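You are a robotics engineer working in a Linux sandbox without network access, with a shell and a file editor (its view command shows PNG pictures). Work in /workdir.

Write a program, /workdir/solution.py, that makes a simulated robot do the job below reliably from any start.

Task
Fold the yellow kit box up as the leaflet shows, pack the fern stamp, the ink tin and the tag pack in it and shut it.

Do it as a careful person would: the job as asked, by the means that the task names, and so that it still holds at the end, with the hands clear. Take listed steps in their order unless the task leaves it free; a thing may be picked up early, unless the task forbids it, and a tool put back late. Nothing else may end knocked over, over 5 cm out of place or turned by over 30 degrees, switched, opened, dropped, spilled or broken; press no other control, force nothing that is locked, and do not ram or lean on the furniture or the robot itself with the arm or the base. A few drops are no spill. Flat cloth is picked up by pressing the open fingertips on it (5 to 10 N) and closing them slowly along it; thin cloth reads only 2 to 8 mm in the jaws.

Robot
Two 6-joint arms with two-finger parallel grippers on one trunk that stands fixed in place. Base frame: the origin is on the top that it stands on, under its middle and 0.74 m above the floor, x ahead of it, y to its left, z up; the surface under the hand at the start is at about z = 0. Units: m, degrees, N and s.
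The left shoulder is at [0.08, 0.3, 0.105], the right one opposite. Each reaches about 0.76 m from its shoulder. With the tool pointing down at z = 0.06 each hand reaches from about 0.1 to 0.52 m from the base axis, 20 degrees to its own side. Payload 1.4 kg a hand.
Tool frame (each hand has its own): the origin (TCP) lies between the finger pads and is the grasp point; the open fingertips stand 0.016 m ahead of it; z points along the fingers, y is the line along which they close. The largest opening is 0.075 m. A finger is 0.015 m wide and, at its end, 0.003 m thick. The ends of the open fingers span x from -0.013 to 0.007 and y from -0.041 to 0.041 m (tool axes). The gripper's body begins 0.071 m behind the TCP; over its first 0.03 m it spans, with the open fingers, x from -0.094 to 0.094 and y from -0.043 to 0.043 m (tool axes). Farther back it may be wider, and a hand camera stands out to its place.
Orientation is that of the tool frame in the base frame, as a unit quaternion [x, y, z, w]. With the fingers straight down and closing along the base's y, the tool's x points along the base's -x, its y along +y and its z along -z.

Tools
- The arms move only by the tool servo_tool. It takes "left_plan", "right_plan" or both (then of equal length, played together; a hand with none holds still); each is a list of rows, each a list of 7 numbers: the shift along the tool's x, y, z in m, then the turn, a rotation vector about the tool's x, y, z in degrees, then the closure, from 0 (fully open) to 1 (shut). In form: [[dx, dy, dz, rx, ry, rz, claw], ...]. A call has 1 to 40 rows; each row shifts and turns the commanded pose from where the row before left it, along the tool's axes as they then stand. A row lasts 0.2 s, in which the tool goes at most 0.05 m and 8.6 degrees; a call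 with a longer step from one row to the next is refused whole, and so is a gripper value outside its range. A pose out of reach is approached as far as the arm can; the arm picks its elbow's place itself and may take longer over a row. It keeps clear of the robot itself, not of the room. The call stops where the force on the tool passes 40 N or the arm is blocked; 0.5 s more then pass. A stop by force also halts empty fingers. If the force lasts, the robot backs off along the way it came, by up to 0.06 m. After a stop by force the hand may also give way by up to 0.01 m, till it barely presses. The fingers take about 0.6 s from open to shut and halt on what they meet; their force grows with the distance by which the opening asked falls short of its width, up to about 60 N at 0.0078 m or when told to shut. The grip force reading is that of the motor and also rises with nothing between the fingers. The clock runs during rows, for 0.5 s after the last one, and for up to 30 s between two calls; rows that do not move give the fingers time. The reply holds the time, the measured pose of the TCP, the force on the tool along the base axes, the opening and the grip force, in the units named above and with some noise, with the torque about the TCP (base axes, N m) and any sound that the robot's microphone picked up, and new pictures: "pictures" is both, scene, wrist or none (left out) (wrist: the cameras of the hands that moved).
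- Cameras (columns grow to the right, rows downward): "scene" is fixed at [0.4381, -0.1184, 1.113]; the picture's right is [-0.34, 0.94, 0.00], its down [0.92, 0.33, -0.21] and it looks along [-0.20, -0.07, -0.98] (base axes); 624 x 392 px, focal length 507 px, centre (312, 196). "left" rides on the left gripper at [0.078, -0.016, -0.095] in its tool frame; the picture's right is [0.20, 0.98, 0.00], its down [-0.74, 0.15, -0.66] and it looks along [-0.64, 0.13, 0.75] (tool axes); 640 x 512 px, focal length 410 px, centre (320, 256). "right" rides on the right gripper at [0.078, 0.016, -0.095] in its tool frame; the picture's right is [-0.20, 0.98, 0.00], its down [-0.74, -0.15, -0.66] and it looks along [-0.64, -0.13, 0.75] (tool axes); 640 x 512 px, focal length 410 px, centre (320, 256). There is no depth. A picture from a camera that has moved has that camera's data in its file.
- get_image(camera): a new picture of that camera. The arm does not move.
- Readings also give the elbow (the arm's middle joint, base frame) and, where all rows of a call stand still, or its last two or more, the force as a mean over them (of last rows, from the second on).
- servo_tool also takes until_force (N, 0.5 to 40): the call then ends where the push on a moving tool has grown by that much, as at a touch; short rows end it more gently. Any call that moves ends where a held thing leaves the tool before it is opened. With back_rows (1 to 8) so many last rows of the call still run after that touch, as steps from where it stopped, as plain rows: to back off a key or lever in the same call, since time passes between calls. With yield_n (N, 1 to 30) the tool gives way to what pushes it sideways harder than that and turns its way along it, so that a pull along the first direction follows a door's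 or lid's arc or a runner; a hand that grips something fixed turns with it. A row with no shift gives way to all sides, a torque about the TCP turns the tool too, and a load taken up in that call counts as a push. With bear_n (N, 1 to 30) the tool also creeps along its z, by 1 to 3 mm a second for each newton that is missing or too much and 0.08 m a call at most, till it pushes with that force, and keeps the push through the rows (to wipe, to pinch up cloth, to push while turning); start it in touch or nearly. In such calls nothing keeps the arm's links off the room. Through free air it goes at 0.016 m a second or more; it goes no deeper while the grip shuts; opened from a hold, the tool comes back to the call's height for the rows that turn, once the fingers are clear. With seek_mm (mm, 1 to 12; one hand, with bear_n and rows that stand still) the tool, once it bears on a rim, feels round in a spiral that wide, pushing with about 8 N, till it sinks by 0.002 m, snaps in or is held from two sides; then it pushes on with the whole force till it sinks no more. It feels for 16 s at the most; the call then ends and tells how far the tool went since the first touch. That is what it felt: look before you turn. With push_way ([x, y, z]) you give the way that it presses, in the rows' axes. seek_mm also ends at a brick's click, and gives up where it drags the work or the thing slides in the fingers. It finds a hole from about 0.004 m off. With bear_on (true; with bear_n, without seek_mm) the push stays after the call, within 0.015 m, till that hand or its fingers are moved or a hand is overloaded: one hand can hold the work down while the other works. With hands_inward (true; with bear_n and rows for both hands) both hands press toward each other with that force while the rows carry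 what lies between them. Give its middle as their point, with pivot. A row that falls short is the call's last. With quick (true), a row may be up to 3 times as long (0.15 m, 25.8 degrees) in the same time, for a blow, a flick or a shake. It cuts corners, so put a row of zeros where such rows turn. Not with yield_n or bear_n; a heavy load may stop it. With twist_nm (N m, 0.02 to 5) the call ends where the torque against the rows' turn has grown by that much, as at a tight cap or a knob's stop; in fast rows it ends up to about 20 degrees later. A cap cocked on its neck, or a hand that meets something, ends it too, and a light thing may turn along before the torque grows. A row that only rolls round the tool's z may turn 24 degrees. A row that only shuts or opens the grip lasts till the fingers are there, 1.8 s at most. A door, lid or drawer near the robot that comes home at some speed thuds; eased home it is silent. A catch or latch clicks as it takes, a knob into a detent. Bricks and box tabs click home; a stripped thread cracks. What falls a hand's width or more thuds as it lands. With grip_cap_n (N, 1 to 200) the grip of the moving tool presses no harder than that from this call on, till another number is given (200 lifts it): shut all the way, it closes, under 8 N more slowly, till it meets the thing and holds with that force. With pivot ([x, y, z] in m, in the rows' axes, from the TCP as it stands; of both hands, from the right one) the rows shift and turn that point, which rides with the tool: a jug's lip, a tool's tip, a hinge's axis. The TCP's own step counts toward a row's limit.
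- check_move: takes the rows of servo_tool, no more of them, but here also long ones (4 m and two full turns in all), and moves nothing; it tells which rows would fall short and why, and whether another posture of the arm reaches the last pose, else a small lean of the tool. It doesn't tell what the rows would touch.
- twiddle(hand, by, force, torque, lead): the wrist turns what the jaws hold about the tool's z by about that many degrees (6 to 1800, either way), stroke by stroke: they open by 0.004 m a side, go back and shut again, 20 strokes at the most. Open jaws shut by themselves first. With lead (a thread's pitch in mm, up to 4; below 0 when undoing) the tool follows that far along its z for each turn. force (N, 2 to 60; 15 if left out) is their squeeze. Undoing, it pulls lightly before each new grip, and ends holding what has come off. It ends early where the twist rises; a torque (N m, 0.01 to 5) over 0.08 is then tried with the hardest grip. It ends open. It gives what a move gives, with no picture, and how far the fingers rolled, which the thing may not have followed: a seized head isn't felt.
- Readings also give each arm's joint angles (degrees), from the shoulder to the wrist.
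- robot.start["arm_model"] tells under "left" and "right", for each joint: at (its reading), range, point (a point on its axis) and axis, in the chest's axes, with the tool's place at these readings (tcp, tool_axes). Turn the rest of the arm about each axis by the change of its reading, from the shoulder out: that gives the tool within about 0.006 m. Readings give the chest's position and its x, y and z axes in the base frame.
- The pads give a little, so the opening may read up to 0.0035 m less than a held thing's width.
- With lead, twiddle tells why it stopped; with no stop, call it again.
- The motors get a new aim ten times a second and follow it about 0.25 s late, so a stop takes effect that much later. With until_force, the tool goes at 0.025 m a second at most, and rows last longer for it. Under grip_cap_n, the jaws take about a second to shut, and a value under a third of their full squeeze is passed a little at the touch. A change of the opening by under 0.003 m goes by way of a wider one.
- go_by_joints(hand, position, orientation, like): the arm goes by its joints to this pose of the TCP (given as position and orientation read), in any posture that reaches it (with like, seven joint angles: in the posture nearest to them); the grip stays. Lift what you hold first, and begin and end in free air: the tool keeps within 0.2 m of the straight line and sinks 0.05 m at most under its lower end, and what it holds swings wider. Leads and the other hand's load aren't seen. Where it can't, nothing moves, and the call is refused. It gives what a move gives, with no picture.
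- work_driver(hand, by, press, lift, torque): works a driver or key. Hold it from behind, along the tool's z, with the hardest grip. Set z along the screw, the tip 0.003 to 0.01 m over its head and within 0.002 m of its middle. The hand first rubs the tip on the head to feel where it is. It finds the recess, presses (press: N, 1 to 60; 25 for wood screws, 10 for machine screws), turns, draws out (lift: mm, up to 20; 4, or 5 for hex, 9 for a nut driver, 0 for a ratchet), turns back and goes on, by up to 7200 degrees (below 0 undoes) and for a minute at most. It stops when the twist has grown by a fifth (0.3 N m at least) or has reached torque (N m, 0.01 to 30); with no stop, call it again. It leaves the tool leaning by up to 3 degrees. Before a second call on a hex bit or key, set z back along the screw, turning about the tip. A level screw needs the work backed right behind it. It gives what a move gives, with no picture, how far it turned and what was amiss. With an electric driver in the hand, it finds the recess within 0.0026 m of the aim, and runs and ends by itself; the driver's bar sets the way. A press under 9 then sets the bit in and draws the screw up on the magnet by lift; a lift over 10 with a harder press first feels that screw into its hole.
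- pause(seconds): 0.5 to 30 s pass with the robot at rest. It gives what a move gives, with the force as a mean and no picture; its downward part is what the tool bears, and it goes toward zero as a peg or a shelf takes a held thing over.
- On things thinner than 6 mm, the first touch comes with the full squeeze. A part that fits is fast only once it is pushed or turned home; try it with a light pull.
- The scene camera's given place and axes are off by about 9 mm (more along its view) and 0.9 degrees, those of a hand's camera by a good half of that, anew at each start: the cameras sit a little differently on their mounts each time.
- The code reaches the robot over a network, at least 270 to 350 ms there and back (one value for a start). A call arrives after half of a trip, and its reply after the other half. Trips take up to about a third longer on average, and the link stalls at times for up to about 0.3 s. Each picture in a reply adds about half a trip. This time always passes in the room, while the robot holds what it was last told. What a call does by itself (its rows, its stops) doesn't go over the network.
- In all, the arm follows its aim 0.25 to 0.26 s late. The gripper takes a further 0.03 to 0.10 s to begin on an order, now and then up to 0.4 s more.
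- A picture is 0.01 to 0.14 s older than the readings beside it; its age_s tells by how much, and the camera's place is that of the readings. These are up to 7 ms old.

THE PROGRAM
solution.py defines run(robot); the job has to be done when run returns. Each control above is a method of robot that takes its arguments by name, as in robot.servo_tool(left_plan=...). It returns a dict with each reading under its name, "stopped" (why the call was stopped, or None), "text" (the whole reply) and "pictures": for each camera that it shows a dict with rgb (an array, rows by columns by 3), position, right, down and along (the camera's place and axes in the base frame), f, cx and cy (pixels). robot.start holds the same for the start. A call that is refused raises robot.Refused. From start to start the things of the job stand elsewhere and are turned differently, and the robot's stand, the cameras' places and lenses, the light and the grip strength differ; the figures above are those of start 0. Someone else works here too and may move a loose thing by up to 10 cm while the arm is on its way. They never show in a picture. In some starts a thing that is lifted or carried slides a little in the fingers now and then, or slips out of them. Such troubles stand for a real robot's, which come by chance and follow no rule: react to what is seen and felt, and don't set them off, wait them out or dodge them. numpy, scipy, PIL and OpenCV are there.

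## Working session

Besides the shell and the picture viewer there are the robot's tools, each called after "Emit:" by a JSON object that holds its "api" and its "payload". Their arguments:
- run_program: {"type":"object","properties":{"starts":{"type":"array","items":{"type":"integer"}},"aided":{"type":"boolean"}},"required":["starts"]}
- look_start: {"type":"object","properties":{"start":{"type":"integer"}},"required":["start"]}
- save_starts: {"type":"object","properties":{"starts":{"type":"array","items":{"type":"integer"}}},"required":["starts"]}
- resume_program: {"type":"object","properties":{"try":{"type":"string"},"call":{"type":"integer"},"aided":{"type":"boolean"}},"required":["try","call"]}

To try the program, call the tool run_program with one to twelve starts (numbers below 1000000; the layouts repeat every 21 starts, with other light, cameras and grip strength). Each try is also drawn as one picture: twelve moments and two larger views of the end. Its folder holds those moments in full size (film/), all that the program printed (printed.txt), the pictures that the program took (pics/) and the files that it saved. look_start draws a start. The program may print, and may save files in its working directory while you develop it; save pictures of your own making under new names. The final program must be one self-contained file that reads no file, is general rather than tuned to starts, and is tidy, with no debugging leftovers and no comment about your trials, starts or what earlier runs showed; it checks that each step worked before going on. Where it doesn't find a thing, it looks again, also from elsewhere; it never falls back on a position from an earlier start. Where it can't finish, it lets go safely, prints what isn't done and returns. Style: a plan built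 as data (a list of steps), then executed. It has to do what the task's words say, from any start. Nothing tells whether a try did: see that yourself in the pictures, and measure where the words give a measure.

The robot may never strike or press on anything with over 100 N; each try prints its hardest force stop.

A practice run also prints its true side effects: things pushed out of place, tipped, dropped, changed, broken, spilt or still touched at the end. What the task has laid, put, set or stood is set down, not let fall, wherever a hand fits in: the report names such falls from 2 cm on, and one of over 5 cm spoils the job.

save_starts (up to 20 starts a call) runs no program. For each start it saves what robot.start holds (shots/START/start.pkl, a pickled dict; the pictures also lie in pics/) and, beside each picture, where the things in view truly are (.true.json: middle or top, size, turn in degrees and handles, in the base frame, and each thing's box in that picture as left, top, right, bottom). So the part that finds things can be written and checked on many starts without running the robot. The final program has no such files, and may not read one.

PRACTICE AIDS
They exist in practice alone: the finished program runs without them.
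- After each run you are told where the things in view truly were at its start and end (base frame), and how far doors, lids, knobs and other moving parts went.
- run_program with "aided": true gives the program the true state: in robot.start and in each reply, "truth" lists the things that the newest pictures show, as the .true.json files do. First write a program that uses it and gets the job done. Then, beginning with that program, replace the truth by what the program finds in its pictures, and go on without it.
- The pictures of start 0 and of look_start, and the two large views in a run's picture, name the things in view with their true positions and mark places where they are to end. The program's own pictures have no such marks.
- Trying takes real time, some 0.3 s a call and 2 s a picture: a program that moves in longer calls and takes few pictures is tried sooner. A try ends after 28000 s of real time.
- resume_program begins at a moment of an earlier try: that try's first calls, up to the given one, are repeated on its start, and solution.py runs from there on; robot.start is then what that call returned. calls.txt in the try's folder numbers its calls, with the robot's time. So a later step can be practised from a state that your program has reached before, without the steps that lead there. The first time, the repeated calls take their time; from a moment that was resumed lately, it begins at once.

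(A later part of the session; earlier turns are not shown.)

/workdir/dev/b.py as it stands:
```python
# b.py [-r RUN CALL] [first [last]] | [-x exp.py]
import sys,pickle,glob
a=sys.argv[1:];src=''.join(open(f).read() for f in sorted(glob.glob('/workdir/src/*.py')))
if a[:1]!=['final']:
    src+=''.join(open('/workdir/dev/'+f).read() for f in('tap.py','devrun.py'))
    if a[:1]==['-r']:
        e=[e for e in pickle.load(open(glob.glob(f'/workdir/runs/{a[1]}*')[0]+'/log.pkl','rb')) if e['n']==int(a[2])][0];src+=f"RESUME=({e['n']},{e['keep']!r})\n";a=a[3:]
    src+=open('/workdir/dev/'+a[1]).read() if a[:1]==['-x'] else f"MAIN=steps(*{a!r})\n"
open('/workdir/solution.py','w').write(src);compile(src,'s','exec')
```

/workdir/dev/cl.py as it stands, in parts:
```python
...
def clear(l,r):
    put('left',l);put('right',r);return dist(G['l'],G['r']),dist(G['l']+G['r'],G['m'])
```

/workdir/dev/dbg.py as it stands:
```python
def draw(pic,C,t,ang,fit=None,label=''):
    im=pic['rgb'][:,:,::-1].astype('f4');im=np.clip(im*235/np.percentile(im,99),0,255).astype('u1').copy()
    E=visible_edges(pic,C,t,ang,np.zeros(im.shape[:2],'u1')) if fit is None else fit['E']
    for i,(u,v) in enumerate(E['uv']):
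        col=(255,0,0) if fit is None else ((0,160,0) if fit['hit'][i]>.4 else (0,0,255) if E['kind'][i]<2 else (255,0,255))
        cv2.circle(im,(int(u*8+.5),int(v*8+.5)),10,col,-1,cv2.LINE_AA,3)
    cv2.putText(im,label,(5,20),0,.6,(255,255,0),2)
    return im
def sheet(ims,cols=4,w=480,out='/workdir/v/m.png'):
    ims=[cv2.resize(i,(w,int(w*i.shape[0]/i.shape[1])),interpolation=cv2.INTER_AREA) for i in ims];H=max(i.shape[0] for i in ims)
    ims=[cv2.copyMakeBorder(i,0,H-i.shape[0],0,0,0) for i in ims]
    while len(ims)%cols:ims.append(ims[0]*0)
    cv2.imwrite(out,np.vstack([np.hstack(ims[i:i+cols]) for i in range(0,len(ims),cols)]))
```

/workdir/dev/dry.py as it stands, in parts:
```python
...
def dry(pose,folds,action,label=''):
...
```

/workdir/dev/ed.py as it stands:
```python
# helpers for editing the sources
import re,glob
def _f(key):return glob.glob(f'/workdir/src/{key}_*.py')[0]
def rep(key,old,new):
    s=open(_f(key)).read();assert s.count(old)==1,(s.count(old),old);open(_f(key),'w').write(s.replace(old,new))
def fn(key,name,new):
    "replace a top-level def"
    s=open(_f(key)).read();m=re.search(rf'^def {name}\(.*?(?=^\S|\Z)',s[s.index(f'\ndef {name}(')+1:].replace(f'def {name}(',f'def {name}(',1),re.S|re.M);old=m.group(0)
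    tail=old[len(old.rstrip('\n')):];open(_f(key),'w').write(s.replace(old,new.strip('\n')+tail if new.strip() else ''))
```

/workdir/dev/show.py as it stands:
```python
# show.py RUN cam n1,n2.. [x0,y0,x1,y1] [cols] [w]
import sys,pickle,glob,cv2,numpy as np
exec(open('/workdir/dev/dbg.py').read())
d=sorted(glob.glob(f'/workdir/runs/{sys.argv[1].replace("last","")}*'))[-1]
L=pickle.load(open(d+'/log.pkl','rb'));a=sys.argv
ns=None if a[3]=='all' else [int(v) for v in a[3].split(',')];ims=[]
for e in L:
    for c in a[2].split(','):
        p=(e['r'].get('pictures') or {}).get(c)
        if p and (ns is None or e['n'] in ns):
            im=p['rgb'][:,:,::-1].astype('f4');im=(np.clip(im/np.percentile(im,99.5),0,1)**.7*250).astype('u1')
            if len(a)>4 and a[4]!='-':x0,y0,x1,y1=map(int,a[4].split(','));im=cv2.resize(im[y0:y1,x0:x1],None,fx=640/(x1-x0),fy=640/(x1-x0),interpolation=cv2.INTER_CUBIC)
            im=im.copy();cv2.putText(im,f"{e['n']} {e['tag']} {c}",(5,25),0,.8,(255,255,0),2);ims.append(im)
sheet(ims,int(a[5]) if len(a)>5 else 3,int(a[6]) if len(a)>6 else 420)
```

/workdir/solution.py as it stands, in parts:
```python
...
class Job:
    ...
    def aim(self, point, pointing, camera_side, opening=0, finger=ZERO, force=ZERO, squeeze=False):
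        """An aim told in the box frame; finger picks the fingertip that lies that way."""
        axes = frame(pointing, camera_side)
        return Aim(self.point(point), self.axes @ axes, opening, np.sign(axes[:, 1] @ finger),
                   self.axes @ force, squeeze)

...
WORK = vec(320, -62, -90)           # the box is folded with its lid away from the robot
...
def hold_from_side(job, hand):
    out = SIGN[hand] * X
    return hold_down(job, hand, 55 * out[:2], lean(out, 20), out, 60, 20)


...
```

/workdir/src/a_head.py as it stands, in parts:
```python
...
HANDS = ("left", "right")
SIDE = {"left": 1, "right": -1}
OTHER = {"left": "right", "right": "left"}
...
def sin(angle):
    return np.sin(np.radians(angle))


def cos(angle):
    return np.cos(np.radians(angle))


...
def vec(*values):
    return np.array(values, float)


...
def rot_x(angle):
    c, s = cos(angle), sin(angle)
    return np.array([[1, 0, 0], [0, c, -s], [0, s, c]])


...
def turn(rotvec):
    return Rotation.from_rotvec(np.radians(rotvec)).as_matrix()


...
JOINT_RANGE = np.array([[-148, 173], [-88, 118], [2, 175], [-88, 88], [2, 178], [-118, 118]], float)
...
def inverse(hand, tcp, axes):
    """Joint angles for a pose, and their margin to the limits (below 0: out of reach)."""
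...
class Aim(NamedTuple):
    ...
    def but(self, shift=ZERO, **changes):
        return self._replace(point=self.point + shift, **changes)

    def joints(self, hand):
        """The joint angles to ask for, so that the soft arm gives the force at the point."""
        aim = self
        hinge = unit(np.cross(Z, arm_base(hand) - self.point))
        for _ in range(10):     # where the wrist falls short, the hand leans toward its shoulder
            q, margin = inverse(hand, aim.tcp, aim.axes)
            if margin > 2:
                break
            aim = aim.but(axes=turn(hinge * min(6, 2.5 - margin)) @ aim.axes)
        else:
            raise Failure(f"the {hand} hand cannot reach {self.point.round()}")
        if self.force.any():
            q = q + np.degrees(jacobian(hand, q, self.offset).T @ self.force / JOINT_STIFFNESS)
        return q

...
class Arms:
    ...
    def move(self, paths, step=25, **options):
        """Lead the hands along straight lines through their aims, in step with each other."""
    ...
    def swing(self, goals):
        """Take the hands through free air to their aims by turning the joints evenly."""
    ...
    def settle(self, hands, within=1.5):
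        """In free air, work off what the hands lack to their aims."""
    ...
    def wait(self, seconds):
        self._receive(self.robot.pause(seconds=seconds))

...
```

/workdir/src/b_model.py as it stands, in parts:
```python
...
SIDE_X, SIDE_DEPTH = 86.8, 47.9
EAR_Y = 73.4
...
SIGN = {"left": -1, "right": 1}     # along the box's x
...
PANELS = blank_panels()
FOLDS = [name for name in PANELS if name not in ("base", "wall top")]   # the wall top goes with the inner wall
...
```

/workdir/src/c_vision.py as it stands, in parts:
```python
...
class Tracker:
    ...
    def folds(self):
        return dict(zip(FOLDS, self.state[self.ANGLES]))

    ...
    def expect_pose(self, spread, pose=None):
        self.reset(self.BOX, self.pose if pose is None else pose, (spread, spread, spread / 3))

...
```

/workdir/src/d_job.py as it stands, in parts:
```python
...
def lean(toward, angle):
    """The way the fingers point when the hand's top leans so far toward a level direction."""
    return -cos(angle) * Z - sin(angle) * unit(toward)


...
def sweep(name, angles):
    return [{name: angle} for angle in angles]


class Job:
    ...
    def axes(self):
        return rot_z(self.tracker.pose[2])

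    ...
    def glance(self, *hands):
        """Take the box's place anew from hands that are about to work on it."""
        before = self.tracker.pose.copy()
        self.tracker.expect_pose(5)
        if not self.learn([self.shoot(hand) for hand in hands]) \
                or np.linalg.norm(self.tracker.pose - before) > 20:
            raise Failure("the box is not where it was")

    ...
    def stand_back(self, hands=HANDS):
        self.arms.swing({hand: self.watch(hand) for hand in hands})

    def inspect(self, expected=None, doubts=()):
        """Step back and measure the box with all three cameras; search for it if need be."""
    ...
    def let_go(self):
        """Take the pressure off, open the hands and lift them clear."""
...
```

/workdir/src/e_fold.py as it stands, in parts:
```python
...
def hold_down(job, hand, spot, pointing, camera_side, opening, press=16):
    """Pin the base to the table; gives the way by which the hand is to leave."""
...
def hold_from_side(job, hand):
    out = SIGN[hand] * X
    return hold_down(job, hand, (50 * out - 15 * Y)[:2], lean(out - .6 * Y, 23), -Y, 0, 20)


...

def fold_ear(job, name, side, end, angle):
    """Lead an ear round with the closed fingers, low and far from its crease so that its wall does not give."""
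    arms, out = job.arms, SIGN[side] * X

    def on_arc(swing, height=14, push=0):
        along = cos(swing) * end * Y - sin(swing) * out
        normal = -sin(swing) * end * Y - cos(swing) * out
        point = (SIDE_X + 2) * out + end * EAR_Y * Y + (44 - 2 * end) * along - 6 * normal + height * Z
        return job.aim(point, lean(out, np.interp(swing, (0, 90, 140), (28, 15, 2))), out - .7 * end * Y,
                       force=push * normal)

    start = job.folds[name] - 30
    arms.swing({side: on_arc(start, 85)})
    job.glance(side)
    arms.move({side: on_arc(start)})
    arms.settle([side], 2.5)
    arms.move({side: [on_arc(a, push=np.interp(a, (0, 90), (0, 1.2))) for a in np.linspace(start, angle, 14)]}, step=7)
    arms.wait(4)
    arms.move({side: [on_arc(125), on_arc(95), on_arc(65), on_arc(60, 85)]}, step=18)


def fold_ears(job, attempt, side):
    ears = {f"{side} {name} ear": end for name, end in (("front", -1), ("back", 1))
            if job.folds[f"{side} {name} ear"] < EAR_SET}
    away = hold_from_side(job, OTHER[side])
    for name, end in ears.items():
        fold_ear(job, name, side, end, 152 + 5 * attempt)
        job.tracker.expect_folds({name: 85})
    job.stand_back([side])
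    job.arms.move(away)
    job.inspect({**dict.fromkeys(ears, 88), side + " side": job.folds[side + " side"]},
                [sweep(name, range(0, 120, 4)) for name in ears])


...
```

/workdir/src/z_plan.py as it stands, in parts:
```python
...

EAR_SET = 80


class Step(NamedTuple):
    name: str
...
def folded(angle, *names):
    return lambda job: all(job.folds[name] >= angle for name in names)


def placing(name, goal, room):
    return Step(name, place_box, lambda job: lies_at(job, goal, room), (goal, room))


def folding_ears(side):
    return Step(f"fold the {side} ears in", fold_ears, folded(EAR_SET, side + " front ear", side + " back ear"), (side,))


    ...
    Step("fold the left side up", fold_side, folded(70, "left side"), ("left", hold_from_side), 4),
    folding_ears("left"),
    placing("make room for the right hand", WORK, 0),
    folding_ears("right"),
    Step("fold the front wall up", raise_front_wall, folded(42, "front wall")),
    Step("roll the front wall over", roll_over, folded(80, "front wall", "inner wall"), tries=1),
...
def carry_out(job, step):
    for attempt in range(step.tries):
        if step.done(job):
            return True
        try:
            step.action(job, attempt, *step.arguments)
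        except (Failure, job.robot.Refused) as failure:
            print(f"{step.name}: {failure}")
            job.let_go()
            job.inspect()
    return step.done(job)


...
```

```bash
cd /workdir; cat > /tmp/a.py <<'E'
exec(open('/workdir/dev/dry.py').read())
import itertools
def arc(job,side,end,swing,height,k,l0,ly):
    out=SIGN[side]*X;along = cos(swing) * end * Y - sin(swing) * out;normal = -sin(swing) * end * Y - cos(swing) * out
    point = (SIDE_X + 2) * out + end * EAR_Y * Y + (44 - 2 * end) * along - 6 * normal + height * Z
    return job.aim(point, rot_x(-ly)@lean(out, np.interp(swing, (0, 90, 140), (l0, 15, 2))), out - k * end * Y)
for y in(-62,-117):
  J.tracker.expect_pose(1,vec(320,y,-90))
  for k,l0,ly in((.7,28,0),(.7,18,0),(0,28,0),(.7,22,12),(1.5,22,10)):
    o=[]
    for sw,h in((-30,85),(-30,14),(30,14),(90,14)):
        a=arc(J,'right',-1,sw,h,k,l0,ly);q,m=inverse('right',a.tcp,a.axes);o.append(f"{m:.0f}"+(str(q.round()) if h>50 else ''))
    print(y,k,l0,ly,*o)
J.tracker.expect_pose(1,vec(320,-62,-90))
for side in HANDS:
  for end in(-1,1):
    R=[];h=OTHER[side];out=SIGN[h]*X
    for k in(0,.7,1.5):
      for cs,yy in((0,-40*end),(45,-35*end),(-45,-35*end),(90,8 if end<0 else -42)):
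        H=J.aim((50*SIGN[h],yy,3),lean(out-.6*Y*(cs==90),23),cos(cs)*out-sin(cs)*Y)
        try:d=min(clear(*((a,H) if side=='left' else (H,a)))[0] for a in[arc(J,side,end,sw,14,k,25,0) for sw in(60,90,125,155)])
        except Failure:continue
        R.append((d[0],k,cs))
    print(side,end,sorted(R)[::-1])
E
time python /tmp/a.py
```

```text
-62 0.7 28 0 21[ 28. -35. 136.  65.  66. -97.] 21 28 43
-62 0.7 18 0 22[ 38. -29. 132.  66.  76. -86.] 28 33 43
-62 0 28 0 25[ 26. -28. 131.  63.  65. -61.] 29 33 45
-62 0.7 22 12 14[ 28. -20. 126.  74.  65. -98.] 20 35 36
-62 1.5 22 10 -3[  27.  -26.  130.   74.   66. -121.] -3 14 15
-117 0.7 28 0 -5[   5.  -35.  135.   77.   62. -123.] -5 24 33
-117 0.7 18 0 12[  19.  -34.  134.   75.   73. -106.] 12 27 33
-117 0 28 0 15[  7. -29. 132.  73.  62. -82.] 28 29 41
-117 0.7 22 12 1[  10.  -22.  127.   82.   66. -117.] 1 21 26
-117 1.5 22 10 -25[   7.  -27.  131.   83.   67. -143.] -25 -3 4
left -1 [(63, 1.5, 45), (48, 0.7, 45), (21, 1.5, 0), (20, 1.5, 90), (19, 1.5, -45), (18, 0.7, 90), (12, 0, 45), (11, 0.7, 0), (1, 0, 90), (0, 0.7, -45), (-19, 0, 0), (-23, 0, -45)]
left 1 [(66, 1.5, -45), (51, 0.7, -45), (44, 1.5, 90), (24, 1.5, 0), (22, 1.5, 45), (19, 0.7, 90), (16, 0, -45), (15, 0.7, 0), (6, 0, 90), (3, 0.7, 45), (-18, 0, 0), (-19, 0, 45)]
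right -1 [(63, 1.5, 45), (48, 0.7, 45), (21, 1.5, 0), (20, 1.5, 90), (18, 1.5, -45), (18, 0.7, 90), (12, 0, 45), (11, 0.7, 0), (1, 0, 90), (0, 0.7, -45), (-20, 0, 0), (-23, 0, -45)]
right 1 [(66, 1.5, -45), (51, 0.7, -45), (44, 1.5, 90), (24, 1.5, 0), (22, 1.5, 45), (19, 0.7, 90), (16, 0, -45), (15, 0.7, 0), (6, 0, 90), (3, 0.7, 45), (-18, 0, 0), (-19, 0, 45)]
real	0m1.438s
user	0m1.369s
sys	0m0.054s
```

```bash
cd /workdir; python - <<'E'
exec(open('dev/ed.py').read())
rep('e','(50 * out - 15 * Y)[:2], lean(out - .6 * Y, 23), -Y, 0, 20)','55 * out[:2], lean(out, 20), out, 60, 20)')
fn('e','fold_ears','')
fn('e','fold_ear','''
def fold_ear(job, attempt, name):
    """Lead an ear round with the closed fingers, low and far from its crease so that its wall does not give."""
    side = name.split()[0]
    arms, out, end = job.arms, SIGN[side] * X, np.sign(PANELS[name].crease[1]) * Y

    def on_arc(swing, height=14, push=0):
        along, normal = cos(swing) * end - sin(swing) * out, -sin(swing) * end - cos(swing) * out
        point = (SIDE_X + 2) * out + EAR_Y * end + (44 - 2 * end[1]) * along - 6 * normal + height * Z
        return job.aim(point, lean(out, np.interp(swing, (0, 90, 140), (28, 15, 2))),
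                       out - np.interp(swing, (0, 90), (.25, 1.4)) * end, force=push * normal)

    away = hold_down(job, OTHER[side], (-55 * out - 24 * end)[:2], lean(.5 * end - out, 20), end - out, 0, 20)
    start = job.folds[name] - 36
    arms.swing({side: on_arc(start, 150)})
    arms.move({side: on_arc(start, 85)})
    job.glance(side)
    arms.move({side: on_arc(start)})
    arms.settle([side], 3)
    arms.move({side: [on_arc(a, push=np.interp(a, (0, 90), (0, 1.2)))
                      for a in np.linspace(start, 152 + 5 * attempt, 14)]}, step=8)
    arms.wait(4)
    arms.move({side: [on_arc(125), on_arc(95), on_arc(65), on_arc(60, 75), on_arc(0, 150)]}, step=18)
    job.stand_back([side])
    arms.move(away)
    job.inspect({name: 88, side + " side": job.folds[side + " side"]}, [sweep(name, range(0, 120, 4))])
''')
fn('z','folding_ears','''
def folding_ear(name):
    return Step(f"fold the {name} in", fold_ear, folded(80, name), (name,))
''')
rep('z','''EAR_SET = 80


''','')
rep('z','''    folding_ears("left"),
    placing("make room for the right hand", WORK, 0),
    folding_ears("right"),
''','''    folding_ear("left front ear"),
    folding_ear("left back ear"),
    placing("make room for the right hand", WORK, 0),
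    folding_ear("right front ear"),
    folding_ear("right back ear"),
''')
rep('z','''            job.let_go()
            job.inspect()
''','''            job.let_go()
            with suppress(Failure):
                job.inspect()
''')
E
cat > /tmp/a.py <<'E'
exec(open('/workdir/dev/dry.py').read())
F={'left side':77,'right side':77}
for y in(-62,-117):
  for s in FOLDS:
    if 'ear' in s:dry((320,y,-90),F,lambda j:fold_ear(j,0,s),s)
E
time python /tmp/a.py; sed -n '/^class Tracker/,$p' src/c_vision.py
```

```text
left front ear (320, -62, -90) 
left back ear (320, -62, -90) 
right front ear (320, -62, -90) 
right back ear (320, -62, -90) 
left front ear (320, -117, -90) 
FAIL the right hand cannot reach [ 307. -193.   89.]
left back ear (320, -117, -90) 
right front ear (320, -117, -90) fold_ear leanr -7 
right back ear (320, -117, -90) fold_ear leanr -3 
class Tracker:
    """Estimates the box's pose and folds together with the errors of the arms and cameras."""

    BOX, SCENE, ANGLES = np.arange(3), np.arange(3, 9), np.arange(21, 21 + len(FOLDS))
    OFFSETS = {"left": np.arange(9, 15), "right": np.arange(15, 21)}
    OFFSET_SPREAD = vec(1, 1, 1, 2.2, 2.2, 2.2)
    SHOT_SPREAD = vec(.7, .7, .7, .25, .25, .25)

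    def __init__(self, start):
        self.state = np.zeros(21 + len(FOLDS))
        spread = np.r_[30, 30, 5, 6, 6, 12, .6, .6, .6, self.OFFSET_SPREAD, self.OFFSET_SPREAD, [.3] * len(FOLDS)]
        self.cov = np.diag(spread ** 2)
        self.given_mounts = {}
        for hand in HANDS:
            tcp, axes = read_pose(start, hand)
            self.given_mounts[hand] = Shot(hand, start["pictures"][hand], start).camera.within(axes, tcp)
        self.mounts = dict(self.given_mounts)

    @property
    def pose(self):
        return self.state[self.BOX]

    @property
    def folds(self):
        return dict(zip(FOLDS, self.state[self.ANGLES]))

    def reset(self, indices, values, spread):
        self.state[indices] = values
        self.cov[indices] = 0
        self.cov[:, indices] = 0
        self.cov[indices, indices] = np.square(spread)

    def expect_pose(self, spread, pose=None):
        self.reset(self.BOX, self.pose if pose is None else pose, (spread, spread, spread / 3))

    def expect_folds(self, folds, spread=6):
        for name, angle in folds.items():
            self.reset(self.ANGLES[FOLDS.index(name)], angle, spread)

    def camera(self, shot, state=None, error=np.zeros(6)):
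        state = self.state if state is None else state
        if shot.name == "scene":
            return shot.camera.nudged(state[self.SCENE]).nudged(error, vec(*state[:2], 0))
        given = self.given_mounts[shot.name]
        axes = shot.camera.axes.T @ given.axes
        read = inverse(shot.name, shot.camera.place - axes @ given.place, axes)[0]
        tcp, axes = forward(shot.name, read + state[self.OFFSETS[shot.name]])
        return self.mounts[shot.name].carried(axes, tcp).nudged(error, tcp)

    def box_view(self, shot, state, error=np.zeros(6)):
        """The camera in the box frame, and the folds."""
        camera = self.camera(shot, state, error).within(rot_z(state[2]), vec(*state[:2], 0))
        return camera, dict(zip(FOLDS, state[self.ANGLES]))

    def mark_arms(self, shot):
        pieces = [piece for hand in HANDS for piece in arm_shapes(
            hand, shot.joints[hand] + self.state[self.OFFSETS[hand]], shot.openings[hand], hand != shot.name)]
        shot.hidden = grown(self.camera(shot).cover(shot.light.shape, pieces), 5)

    def fit_mount(self, hand, shots):
        given = self.given_mounts[hand]
        self.mounts[hand] = given.nudged(np.median([mount_error(shot, given) for shot in shots], 0))

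    def search(self, shot):
        """Find the box anywhere on the table by its outline; tells how much of it is yellow."""
        self.mark_arms(shot)
        camera = self.camera(shot)
        chart = from_above((shot.yellow - .5) * (1 - shot.hidden), camera)
        ray = vec(260, -80, 0) - camera.place
        best = (-np.inf,)
        for yaw in range(-180, 180, 3):
            corners = [outline @ rot_z(yaw).T for outline in panel_corners(self.folds)]
            inside = stencil([c - np.outer(c[:, 2] / ray[2], ray) for c in corners], 340).astype("f4")
            score = overlap(chart, 2 * inside - grown(inside, 4))
            row, column = np.unravel_index(score.argmax(), score.shape)
            if score.max() > best[0]:
                share = .5 + overlap(chart, inside)[row, column] / inside.sum()
                best = score.max(), (GRID_X[row], GRID_Y[column], yaw), share
        self.expect_pose(30, best[1])
        return best[2]

    def fit(self, shots, reach):
        size = len(self.state)
        root = np.linalg.cholesky(self.cov + 1e-9 * np.eye(size))

        def match_one(number, shot, values, reach):
            def view(values):
                error = values[size + 6 * number:][:6] * self.SHOT_SPREAD
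                return self.box_view(shot, self.state + root @ values[:size], error)

            def pixels_at(values):
                camera, folds = view(values)
                axes, shifts = (np.array(part)[edges.panels] for part in zip(*panel_frames(folds).values()))
                return camera.project(np.einsum("nij,nj->ni", axes, edges.points) + shifts)

            edges = box_edges(shot, *view(values))
            return edges.weights, edges.kinds, slopes_of(pixels_at, values, edges), *card_steps(shot, edges, reach)

        def match_at(values, reach):
            parts = [match_one(number, shot, values, reach) for number, shot in enumerate(shots)]
            return Match(*map(np.concatenate, zip(*parts)))

        fit = align(size + 6 * len(shots), match_at, reach)
        prior = np.eye(len(fit.values))
        cov = np.linalg.inv(prior + (fit.information - prior) / 4)[:size, :size]   # neighbouring points err alike
        return fit, self.state + root @ fit.values[:size], root @ cov @ root.T

    def support(self, shots, state):
        """How well the pictures bear out a state, by its edges and by its area."""
        total = 0
        for shot in shots:
            camera, folds = self.box_view(shot, state)
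            edges = box_edges(shot, camera, folds)
            belief, places = card_steps(shot, edges, 6)
            found = np.minimum(1, 1.5 * (belief * np.exp(-.5 * (places / 2.2) ** 2)).max(1, initial=0))
            total += edges.weights @ (found - .3 * (edges.kinds != SHADE))
            area = camera.cover(shot.light.shape, panel_corners(folds)) > shot.hidden
            total += (shot.yellow[area] - .5).sum() / 60
        return total

    def update(self, shots, doubts=(), reach=50):
        """Fit the estimate to pictures; doubts lists, fold by fold, other states worth trying."""
        for shot in shots:
            self.mark_arms(shot)
        for indices in self.OFFSETS.values():
            self.cov[indices, indices] += (.03 * self.OFFSET_SPREAD) ** 2
        fit, state, cov = self.fit(shots, reach)
        better = {}
        for options in doubts:
            states = [state] + [self.with_folds(state, option) for option in options]
            choice = np.argmax([self.support(shots, s) - 4 * (s is not state) for s in states])
            if choice:
                state = states[choice]
                better.update(options[choice - 1])
        if better:
            self.expect_folds(better, 4)
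            fit, state, cov = self.fit(shots, reach)
        if fit.share > .5:
            self.state, self.cov = state, cov
        return fit.share

    def with_folds(self, state, folds):
        state = state.copy()
        state[self.ANGLES[[FOLDS.index(name) for name in folds]]] = list(folds.values())
        return state

real	0m2.422s
user	0m2.345s
sys	0m0.058s
```

```bash
cd /workdir; python - <<'E'
exec(open('dev/ed.py').read())
rep('a','''        for _ in range(10):     # where the wrist falls short, the hand leans toward its shoulder
            q, margin = inverse(hand, aim.tcp, aim.axes)
            if margin > 2:
                break
            aim = aim.but(axes=turn(hinge * min(6, 2.5 - margin)) @ aim.axes)
''','''        for _ in range(10):     # where the wrist falls short, the hand rolls back or leans toward its shoulder
            q, margin = inverse(hand, aim.tcp, aim.axes)
            if margin > 2:
                break
            axis = SIDE[hand] * np.sign(q[5]) * aim.axes[:, 2] if abs(q[5]) > JOINT_RANGE[5, 1] - 2 else hinge
            aim = aim.but(axes=turn(axis * min(6, 2.5 - margin)) @ aim.axes)
''')
rep('e','lean(.5 * end - out, 20), end - out, 0, 20)','lean(.3 * end - out, 20), .8 * end - out, 0, 20)')
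E
python /tmp/a.py;  N=40 ./t2 "roll" 15 12; grep -h "fold_ear\|see3" /tmp/o15 | cut -c1-120 | tail -22
```

```text
left front ear (320, -62, -90) 
left back ear (320, -62, -90) 
right front ear (320, -62, -90) 
right back ear (320, -62, -90) 
left front ear (320, -117, -90) 
left back ear (320, -117, -90) fold_ear leanl -6 
right front ear (320, -117, -90) fold_ear leanr -7 ; fold_ear arms 41 lbody-rbody
right back ear (320, -117, -90) fold_ear leanr -3 
#### start 15
#96 fold_ear t207 lF0,2,2 w-0  t-shirt=302,187,0,0,0  
NOT DONE roll the front wall over
== @226 end t=467.9
#### start 12
#1 find_blank t1 lF4,0,3 w75 rF-3,3,-3 w75  box=159,-110,2,1,0 {'IW-mount': 324, 'mount-tab': 115} 
#4 find_blank t9 lF-2,7,-5 w75  {'IW-mount': 535, 'mount-tab': 32, 'LBE-mast': 2} 
#5 find_blank t11 lF1,-6,3 w75  t-shirt=250,280,0,0,0  
#16 find_blank t32 rF0,-5,-2 w75  {'IW-mount': 531} 
#19 find_blank t36  t-shirt=251,282,0,0,0  
#30 rub_up t56 rF11,3,3 w-0  box=156,-105,2,2,0 RS=11 {'IW-mount': 545, 'LBE-mast': 4} 
#34 rub_up t67  t-shirt=251,283,0,0,0  
#54 slide t120 rF3,3,-2 w32  box=226,-148,9,-23,1 FW=-11 LFE=-9 LS=1 LF=1 RS=70 WT=4 {'IW-mount': 570, 'LFE-mount': 13, 'FW-mount': 13, 'LBE-mast': 34
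#55 slide t122 rF-9,-19,-2 w43  box=238,-160,9,-28,4 BW=4 FW=-17 IW=9 LBE=4 LFE=-15 LLW=1 L=0 LF=0 RS=89 WT=3 {'LFE-mount': 38} 
#56 slide t126 rF-5,-3,-4 w44  box=240,-157,5,-28,2 BW=1 FW=-5 IW=2 LBE=1 LFE=-4 RS=74 WT=0 {'LFE-mount': 72} 
#67 slide t145 rF-4,-21,-2 w39  box=252,-176,10,-35,6 BW=6 FW=-22 IW=11 LBE=6 LFE=-20 L=0 RBE=-6 RS=95 WT=4 {'LFE-mount': 25, 'RS-rfingroot': 7} 
#68 slide t149 rF-2,-2,-4 w44  box=247,-163,6,-31,2 BW=2 FW=-8 IW=3 LBE=2 LFE=-7 RBE=-3 RS=74 WT=2 {'LFE-mount': 43} 
NOT DONE turn the box to face the robot
== @73 end t=151.9
   @61 see3 0.97 0.2,-0.7,-0.1 RS~75(77)
   @88 see3 0.88 -0.3,-0.3,-0.1 LS~78
#96 fold_ear t207 lF0,2,2 w-0  t-shirt=302,187,0,0,0  
#97 fold_ear t214 lF-1,-6,2 w-0  LFE=152  
#98 fold_ear t218  LFE=157  
#99 fold_ear t222 lF0,0,-2 w-0  LFE=90  
   @106 see3 0.86 -0.2,-0.6,-0.1 LS~77 LFE~91
#115 fold_ear t250 lF16,-13,5 w-0  LBE=146 LS=76  
#116 fold_ear t255  LBE=155  
#117 fold_ear t258 lF-1,0,-2 w-0  LBE=89 LS=78  
   @124 see3 0.85 -0.5,-0.6,-0.1 LS~78 LBE~89
   @136 see3 0.88 0.0,-0.6,-0.0 RS~76
#145 fold_ear t307 rF-8,-1,-1 w-0  RFE=153 RS=76  
#146 fold_ear t312  RFE=155 RS=73  
#147 fold_ear t316 rF-1,2,-2 w-0  RFE=89 RS=77  
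   @154 see3 0.84 0.2,-0.3,-0.1 RS~78 RFE~89
#164 fold_ear t346 rF8,2,3 w-0  RBE=143 RS=75  
#165 fold_ear t350  RBE=148 RS=76  
#166 fold_ear t354 rF-7,0,-5 w-0  RBE=85  
   @173 see3 0.84 -0.3,-0.3,0.0 RS~78 RBE~85
   @205 see3 0.81 -0.7,-0.4,-0.0 FW~50 IW~18
   @226 see3 0.63 -3.4,0.1,0.4 FW~55(51) IW~92(51)
```

```bash
cd /workdir; python dev/b.py
```

```text
(no output)
```

Emit:
{"api": "run_program", "payload": {"starts": [12,7], "aided": true}}

```text
start 12: the program ran to its end; ended at 679 s after 285 calls; force stops 0; side effects: tee yellow on the floor; tee yellow was pushed out of place; picture: runs/044_start12/film.png
truly, at the start (base frame, m): yellow kit box middle [0.163, -0.112, 0.002], turned -1.0 degrees; fern stamp middle [0.371, -0.436, 0.015], turned 90.0 degrees; yellow kit box inside top [0.163, -0.11, 0.003], turned -1.0 degrees; ink tin middle [0.283, -0.436, 0.015], turned 90.0 degrees; tag pack middle [0.195, -0.435, 0.015], turned 90.0 degrees; orange t-shirt middle [0.272, -0.6, 0.03], its own corners (two of the hem, then the upper outer ends) [[0.243, -0.572, 0.001], [0.243, -0.592, 0.003], [0.291, -0.685, 0.001], [0.211, -0.532, 0.006]], the middle of its top edge [0.385, -0.558, 0.006], 21% lying open; yellow t-shirt middle [0.25, 0.234, 0.032], its own corners (two of the hem, then the upper outer ends) [[0.282, 0.212, 0.001], [0.282, 0.232, 0.003], [0.234, 0.324, 0.001], [0.314, 0.172, 0.006]], the middle of its top edge [0.138, 0.2, 0.004], 21% lying open; folded teal t-shirt middle [0.025, -0.625, 0.031], turned 91.0 degrees; baren knob middle [0.155, -0.78, 0.017], turned -90.0 degrees; folded teal t-shirt middle [0.015, -0.629, 0.01], turned 89.0 degrees; goods board middle [0.283, -0.436, 0.003],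 turned 90.0 degrees; yellow kit box right lid wing middle [0.265, 0.086, 0.002], turned to -0.0 degrees (shut 90.0, open 0.0); yellow kit box lid flap middle [0.166, 0.175, 0.003], turned to 0.0 degrees (shut 90.0, open 0.0); yellow kit box lid middle [0.165, 0.084, 0.002], turned to 0.4 degrees (shut 90.0, open 0.0); yellow kit box right back ear middle [0.274, -0.013, 0.002], turned to -0.0 degrees (shut 90.0, open 0.0); yellow kit box inner wall middle [0.161, -0.267, 0.002], turned to 0.0 degrees (shut 90.0, open 0.0)
truly, at the end (base frame, m): yellow kit box middle [0.329, -0.064, 0.002], turned -90.0 degrees; fern stamp middle [0.371, -0.436, 0.015], turned 90.0 degrees; yellow kit box inside top [0.331, -0.064, 0.003], turned -90.0 degrees; ink tin middle [0.283, -0.436, 0.015], turned 90.0 degrees; tag pack middle [0.195, -0.435, 0.015], turned 90.0 degrees; yellow kit box right front ear middle [0.257, -0.128, 0.032], turned to 91.6 degrees (shut 90.0, open 0.0); yellow kit box right side middle [0.329, -0.156, 0.025], turned to 75.9 degrees (shut 90.0, open 0.0); yellow kit box left side middle [0.329, 0.029, 0.025], turned to 75.3 degrees (shut 90.0, open 0.0); yellow kit box left front ear middle [0.259, 0.001, 0.032], turned to 94.5 degrees (shut 90.0, open 0.0); yellow kit box front wall middle [0.229, -0.064, 0.002], turned to 0.4 degrees (shut 90.0, open 0.0); yellow kit box wall top middle [0.201, -0.064, 0.002], turned to 0.1 degrees (shut 90.0, open 0.0); yellow kit box inner wall middle [0.174, -0.063, 0.002], turned to 0.2 degrees (shut 90.0, open 0.0); yellow kit box right back ear middle [0.401, -0.13, 0.032], turned to 92.8 degrees (shut 90.0, open 0.0); yellow kit box left back ear middle [0.4, 0.003, 0.032], turned to 94.9 degrees (shut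 90.0, open 0.0); goods board middle [0.283, -0.436, 0.003], turned 90.0 degrees; yellow kit box back wall middle [0.43, -0.064, 0.002], turned to -0.3 degrees (shut 90.0, open 0.0)
truly, parts that move: yellow kit box right lid wing turns from 90 (shut) to 0 (open) degrees: -0 at the start, -0 to -0 on the way, -0 at the end; yellow kit box lid flap turns from 90 (shut) to 0 (open) degrees: 0 at the start, 0 to 0 on the way, 0 at the end; yellow kit box lid turns from 90 (shut) to 0 (open) degrees: 0.4 at the start, -2 to 0.8 on the way, -1.9 at the end; yellow kit box right back ear turns from 90 (shut) to 0 (open) degrees: -0 at the start, -1.6 to 159.4 on the way, 92.8 at the end; yellow kit box inner wall turns from 90 (shut) to 0 (open) degrees: 0 at the start, 0 to 8.9 on the way, 0.2 at the end; yellow kit box back wall turns from 90 (shut) to 0 (open) degrees: 0.2 at the start, -1.8 to 1.2 on the way, -0.3 at the end; yellow kit box right side turns from 90 (shut) to 0 (open) degrees: -0 at the start, -0 to 135.1 on the way, 75.9 at the end; yellow kit box left side turns from 90 (shut) to 0 (open) degrees: -0 at the start, -0 to 134.5 on the way, 75.3 at the end

start 7: the program ran to its end; ended at 318 s after 135 calls; force stops 0; side effects: none; picture: runs/044_start7/film.png
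truly, at the start (base frame, m): yellow kit box middle [0.264, -0.109, 0.002], turned 32.0 degrees; fern stamp middle [0.378, -0.389, 0.015], turned 90.0 degrees; yellow kit box inside top [0.263, -0.108, 0.003], turned 32.0 degrees; ink tin middle [0.29, -0.39, 0.015], turned 90.0 degrees; tag pack middle [0.202, -0.39, 0.015], turned 90.0 degrees; yellow kit box inner wall middle [0.346, -0.241, 0.002], turned to 0.0 degrees (shut 90.0, open 0.0); yellow t-shirt middle [0.3, 0.234, 0.032], its own corners (two of the hem, then the upper outer ends) [[0.332, 0.212, 0.001], [0.332, 0.232, 0.003], [0.284, 0.324, 0.001], [0.364, 0.172, 0.006]], the middle of its top edge [0.189, 0.2, 0.004], 21% lying open; yellow kit box wall top middle [0.332, -0.218, 0.002], turned to -0.0 degrees (shut 90.0, open 0.0); yellow kit box front wall middle [0.317, -0.195, 0.002], turned to -0.0 degrees (shut 90.0, open 0.0); goods board middle [0.29, -0.39, 0.003], turned 90.0 degrees; yellow kit box right front ear middle [0.412, -0.138, 0.002], turned to -0.0 degrees (shut 90.0, open 0.0); yellow kit box left front ear middle [0.224, -0.255, 0.002], turned to -0.0 degrees (shut 90.0, open 0.0); yellow kit box right lid wing middle [0.243, 0.113, 0.002], turned to 0.0 degrees (shut 90.0, open 0.0); yellow kit box right side middle [0.357, -0.051, 0.002], turned to 0.0 degrees (shut 90.0, open 0.0); yellow kit box left side middle [0.17, -0.168, 0.002], turned to 0.0 degrees (shut 90.0, open 0.0); yellow kit box right back ear middle [0.304, 0.034, 0.002], turned to 0.0 degrees (shut 90.0, open 0.0)
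truly, at the end (base frame, m): yellow kit box middle [0.328, -0.095, 0.002], turned -91.0 degrees; fern stamp middle [0.378, -0.389, 0.015], turned 90.0 degrees; yellow kit box inside top [0.329, -0.095, 0.003], turned -91.0 degrees; ink tin middle [0.29, -0.39, 0.015], turned 90.0 degrees; tag pack middle [0.202, -0.39, 0.015], turned 90.0 degrees; yellow kit box right front ear middle [0.224, -0.185, 0.025], turned to -1.0 degrees (shut 90.0, open 0.0); yellow kit box right side middle [0.326, -0.186, 0.025], turned to 79.1 degrees (shut 90.0, open 0.0); yellow t-shirt middle [0.3, 0.234, 0.032], its own corners (two of the hem, then the upper outer ends) [[0.332, 0.212, 0.001], [0.332, 0.232, 0.003], [0.284, 0.324, 0.001], [0.364, 0.172, 0.006]], the middle of its top edge [0.189, 0.2, 0.004], 21% lying open; yellow kit box left front ear middle [0.227, 0.017, 0.005], turned to 0.4 degrees (shut 90.0, open 0.0); yellow kit box left side middle [0.329, 0.015, 0.005], turned to 8.2 degrees (shut 90.0, open 0.0); yellow kit box front wall middle [0.227, -0.094, 0.002], turned to 0.8 degrees (shut 90.0, open 0.0); yellow kit box wall top middle [0.2, -0.093, 0.002], turned to -0.0 degrees (shut 90.0, open 0.0); yellow kit box inner wall middle [0.173, -0.093, 0.003], turned to -0.0 degrees (shut 90.0, open 0.0); goods board middle [0.29, -0.39, 0.003], turned 90.0 degrees; yellow kit box right back ear middle [0.426, -0.188, 0.025], turned to -1.0 degrees (shut 90.0, open 0.0); yellow kit box left back ear middle [0.43, 0.014, 0.005], turned to 0.9 degrees (shut 90.0, open 0.0)
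truly, parts that move: yellow kit box inner wall turns from 90 (shut) to 0 (open) degrees: 0 at the start, 0 to 0 on the way, -0 at the end; yellow kit box wall top turns from 90 (shut) to 0 (open) degrees: -0 at the start, -0 to -0 on the way, -0 at the end; yellow kit box front wall turns from 90 (shut) to 0 (open) degrees: -0 at the start, -0 to 1.1 on the way, 0.8 at the end; yellow kit box right front ear turns from 90 (shut) to 0 (open) degrees: -0 at the start, -3.3 to -0 on the way, -1 at the end; yellow kit box left front ear turns from 90 (shut) to 0 (open) degrees: -0 at the start, -0 to 0.6 on the way, 0.4 at the end; yellow kit box right lid wing turns from 90 (shut) to 0 (open) degrees: 0 at the start, 0 to 0 on the way, 0 at the end; yellow kit box right side turns from 90 (shut) to 0 (open) degrees: 0 at the start, 0 to 136.1 on the way, 79.1 at the end; yellow kit box left side turns from 90 (shut) to 0 (open) degrees: 0 at the start, 0 to 22.4 on the way, 8.2 at the end
```

```bash
cd /workdir; for d in $(ls -d runs/* | tail -2); do echo $d; grep -v "see1" $d/out.txt | cut -c1-150; done
```

```text
runs/044_start12
== @0 find the flat box
   @10 see3 0.92 -7.2,-3.6,0.3
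   @19 see3 0.84 -5.5,-1.6,0.4
== @21 fold the right side up
#30 rub_up t63 rF7,0,-1 w0  RS=6  
#32 rub_up t67 rF-1,-1,0 w0  RS=1  
#33 rub_up t71 rF9,1,-1 w0  RS=12  
#35 rub_up t76 rF-1,-1,-1 w0  RS=0  
#36 rub_up t80 rF0,1,0 w0  RS=4  
#39 rub_up t89 rF7,1,-2 w0  box=162,-114,2,-1,0 RS=17  
#41 rub_up t94 rF-1,0,0 w0  RS=7  
#42 rub_up t98 rF7,0,0 w0  RS=35  
#44 rub_up t103 rF0,0,0 w0  RS=15  
#45 fold t109 rF6,0,4 w0  RS=135  
#46 fold t115  RBE=-2 RFE=-2  
#47 fold t118 rF0,1,-1 w0  RS=79  
   @54 see3 0.91 -5.9,-0.1,-0.4 RS~79
== @54 turn the box to face the robot
#59 slide t143 rF0,1,0 w2  RS=90  
#60 slide t152 rF2,1,0 w2  box=323,-143,14,-51,4 BW=1 L=1 RS=87  
#61 slide t156 rF-1,-1,0 w2  box=330,-81,5,-90,1 BW=-2 L=-1  
#62 slide t160 rF0,0,0 w44  box=331,-79,2,-90,0 RS=79  
   @67 see3 0.92 -5.9,-0.3,-0.2 RS~78
== @67 fold the left side up
#68 fold_side t168 lF-2,1,-1 w0  LLW=1  
#72 hold_down t175 rF0,2,21 w60  BW=0  
#76 rub_up t182 lF0,8,-2 w0  LS=8  
#78 rub_up t187 lF1,-1,0 w0  LS=0  
#79 rub_up t190 lF1,8,-3 w0  LS=11  
#81 rub_up t196 lF-1,0,-1 w0  LS=0  
#82 rub_up t199 lF-1,9,-3 w0  LS=17  
#84 rub_up t204 lF1,-2,0 w0  LS=4  
   @94 see3 0.95 -3.6,-0.5,-0.2 LS~3
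#103 rub_up t249 lF-1,8,0 w0  LS=12  
#104 rub_up t252  box=331,-81,2,-90,0  
#105 rub_up t253 lF0,-1,0 w0  LS=5  
#106 rub_up t257 lF-2,8,-1 w0  LS=17  
#108 rub_up t262 lF1,-2,0 w0  LS=4  
#109 rub_up t266 lF-1,9,-1 w0  LS=31  
#111 rub_up t271 lF2,-1,0 w0  LS=12  
#112 fold t277 lF-1,6,3 w0  LS=134  
#114 fold t286 lF0,0,-1 w0  LS=78  
   @121 see3 0.96 -2.5,-0.8,-0.0 LS~78
== @121 fold the left front ear in
#124 hold_down t303 rF-1,-1,1 w0  L=-2  
#130 fold_ear t318 lF-8,4,5 w0  box=332,-83,2,-91,0 LFE=25 LS=95 WT=1  
#132 fold_ear t327 lF0,0,1 w0  LFE=16 LS=78  
   @139 see3 0.95 -1.8,0.6,0.5 LS~78 LFE~17
#148 fold_ear t358 lF1,-1,0 w0  LFE=162 LS=74  
#150 fold_ear t367 lF1,-1,1 w0  LFE=95  
   @157 see3 0.96 -1.7,1.1,0.4 LS~74 LFE~95
== @157 fold the left back ear in
#166 fold_ear t400 lF2,-3,0 w0  LBE=163 LS=77  
#168 fold_ear t408 lF2,-2,2 w0  LBE=95  
   @175 see3 0.95 -2.2,0.9,0.4 LS~75 LBE~95
== @175 make room for the right hand
#180 slide t432 rF-1,-1,1 w2  box=333,-85,2,-91,0 BW=-1 RS=90  
#181 slide t435 rF0,-1,0 w2  box=326,-64,3,-91,1  
#182 slide t438 rF1,0,-2 w44  RS=79  
   @187 see3 0.95 -2.7,0.9,0.5 RS~79
== @187 fold the right front ear in
#191 hold_down t451 lF2,1,20 w0  BW=0  
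#196 fold_ear t464 rF-2,0,0 w0  RFE=157 RS=76  
#198 fold_ear t473 rF-1,0,0 w0  RFE=92  
   @205 see3 0.94 -2.2,0.3,0.5 RS~76 RFE~92
== @205 fold the right back ear in
#215 fold_ear t508 rF1,1,-1 w0  RBE=159  
#217 fold_ear t516 rF-1,-1,-1 w0  RBE=93  
   @224 see3 0.94 -3.2,0.4,0.5 RS~76 RBE~93
== @224 fold the front wall up
#234 rub_up t548 rF-8,-1,0 w0  FW=3 IW=3 WT=4  
#236 rub_up t552 rF0,1,-1 w0  FW=1 IW=1 WT=1  
#237 rub_up t556 rF-7,0,0 w0  FW=5 IW=6 WT=6  
#239 rub_up t560 rF0,0,0 w0  FW=0 IW=0 WT=0  
#240 rub_up t564 rF-8,-1,1 w0  box=328,-63,2,-90,0 FW=10 IW=9 WT=10  
#242 rub_up t569 rF0,2,-1 w0  FW=0 IW=0 WT=0  
#245 raise_front_wall t577 rF0,0,-1 w0  IW=1 WT=1  
   @256 see3 0.94 -4.2,-0.5,-0.3 FW~-2 IW~1
#264 rub_up t623 rF-8,-1,0 w0  FW=2 IW=2 WT=2  
#266 rub_up t628 rF-1,1,0 w0  FW=1  
#267 rub_up t632 rF-7,0,0 w0  FW=4 IW=4 WT=5  
#269 rub_up t636 rF0,1,0 w0  FW=0 IW=1 WT=1  
#270 rub_up t640 rF-8,0,0 w0  FW=8 IW=7 WT=8  
#272 rub_up t645 rF0,0,-1 w0  FW=0 IW=0 WT=0  
   @285 see3 0.95 -3.6,0.3,0.1 FW~-1 IW~1
NOT DONE fold the front wall up
== @285 end t=676.8
runs/044_start7
== @0 find the flat box
   @10 see3 0.96 -10.0,0.3,0.4
   @19 see3 0.91 -11.4,1.4,0.0
== @21 fold the right side up
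#30 rub_up t60 rF7,4,-1 w0  box=264,-111,2,32,0 RS=2  
#33 rub_up t69 rF6,4,-1 w0  RS=7  
#35 rub_up t74 rF-2,-1,0 w0  RS=1  
#36 rub_up t78 rF9,6,-3 w0  box=262,-114,2,30,0 RS=18  
#38 rub_up t83 rF-3,-2,0 w0  RS=5  
#39 fold t89 rF10,6,7 w0  RS=41  
#41 fold t98 rF-1,0,0 w0  RS=23  
#42 fold_side t100 lF1,0,-2 w0  box=261,-116,2,30,0  
   @48 see3 0.94 -9.4,2.6,0.1 RS~21(23)
#58 fold t133 rF5,2,5 w0  RBE=-2 RFE=-2 RS=135  
#59 fold t138  RBE=-3 RFE=-3  
#60 fold t142 rF2,2,0 w0  RBE=-1 RFE=-1 RS=80  
   @67 see3 0.94 -8.6,3.8,0.3 RS~80
== @67 turn the box to face the robot
#72 slide t168 rF1,0,0 w2  RS=90  
#73 slide t176 rF2,1,1 w2  box=354,-145,13,-32,4 BW=2 L=1 RS=86  
#74 slide t181 rF-2,0,-1 w2  box=330,-78,5,-90,2 BW=-2 L=0 RS=88  
#75 slide t185 rF0,-1,-1 w44  box=329,-77,2,-90,0 BW=-1 RS=80  
   @80 see3 0.95 -7.3,2.5,-0.2 RS~79
== @80 fold the left side up
#81 fold_side t192 lF2,0,-1 w0  LLW=1  
#85 hold_down t199 rF-1,1,21 w60  BW=0  
#90 rub_up t207 lF-1,8,-2 w0  LS=6  
#92 rub_up t211 lF2,-2,0 w0  LS=0  
#93 rub_up t215 lF-2,8,-2 w0  LS=10  
#95 rub_up t220 lF0,0,0 w0  LS=0  
#96 rub_up t224 lF-1,9,-3 w0  box=329,-78,4,-90,2 BW=1 LS=15  
#98 rub_up t228 lF0,0,0 w0  box=329,-79,2,-90,0 LS=1  
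#102 fold_side t246 rF0,0,-1 w60  BW=0  
   @108 see3 0.96 -8.2,2.7,-0.3 LS~-1
#117 rub_up t271 lF-1,8,0 w0  LS=7  
#119 rub_up t276 lF2,-1,0 w0  LS=3  
#120 rub_up t279 lF0,8,-1 w0  LS=12  
#122 rub_up t284 lF1,-1,0 w0  LS=2  
#123 rub_up t288 lF-1,8,-3 w0  LS=22  
#125 rub_up t293 lF2,-1,0 w0  LS=7  
#126 fold t299 lF0,16,9 w0  box=328,-96,2,-91,0 FW=1 LS=4  
#128 fold t308 lF1,0,0 w0  LS=8  
   @135 see3 0.96 -8.2,2.0,0.3 LS~7
NOT DONE fold the left side up
== @135 end t=316.9
```

```bash
cd /workdir; ls -l --time-style=full-iso runs/044_start12 runs/044_start7 | cut -c25-; ls -l --time-style=full-iso runs/044_start12/pics | sed -n '2p;$p';  ls -l --time-style=full-iso runs/044_start7/pics | sed -n '2p;$p'; python dev/show.py 044_start12 scene,left 3,52,53,65,66,8 - 3 520
```

```text
     6132 1970-01-01 00:00:00.000000000 +0000 calls.txt
     4096 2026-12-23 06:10:37.276451219 +0000 film
  1769030 1970-01-01 00:00:00.000000000 +0000 film.png
   327776 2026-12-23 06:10:08.428450165 +0000 fits.pkl
 64958518 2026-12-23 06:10:08.424450165 +0000 log.pkl
     4117 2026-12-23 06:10:08.428450165 +0000 out.txt
     4096 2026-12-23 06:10:03.657512486 +0000 pics
        0 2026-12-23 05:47:56.036983468 +0000 printed.txt
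    65362 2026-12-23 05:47:55.516583019 +0000 solution.py



     2832 1970-01-01 00:00:00.000000000 +0000 calls.txt
     4096 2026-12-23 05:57:09.256421687 +0000 film
  1731472 1970-01-01 00:00:00.000000000 +0000 film.png
   144455 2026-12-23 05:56:51.591639697 +0000 fits.pkl
 31000248 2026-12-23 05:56:51.584421041 +0000 log.pkl
     2138 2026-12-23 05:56:51.591639697 +0000 out.txt
     4096 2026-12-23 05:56:49.719777158 +0000 pics
        0 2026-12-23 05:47:55.673686890 +0000 printed.txt
    65362 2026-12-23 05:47:55.157717201 +0000 solution.py
-rw-r--r-- 1 agent agent    198 1970-01-01 00:00:00.000000000 +0000 000_left.json
-rw-r--r-- 1 agent agent 429947 1970-01-01 00:00:00.000000000 +0000 325_right.png
-rw-r--r-- 1 agent agent    198 1970-01-01 00:00:00.000000000 +0000 000_left.json
-rw-r--r-- 1 agent agent 428020 1970-01-01 00:00:00.000000000 +0000 166_right.png
```

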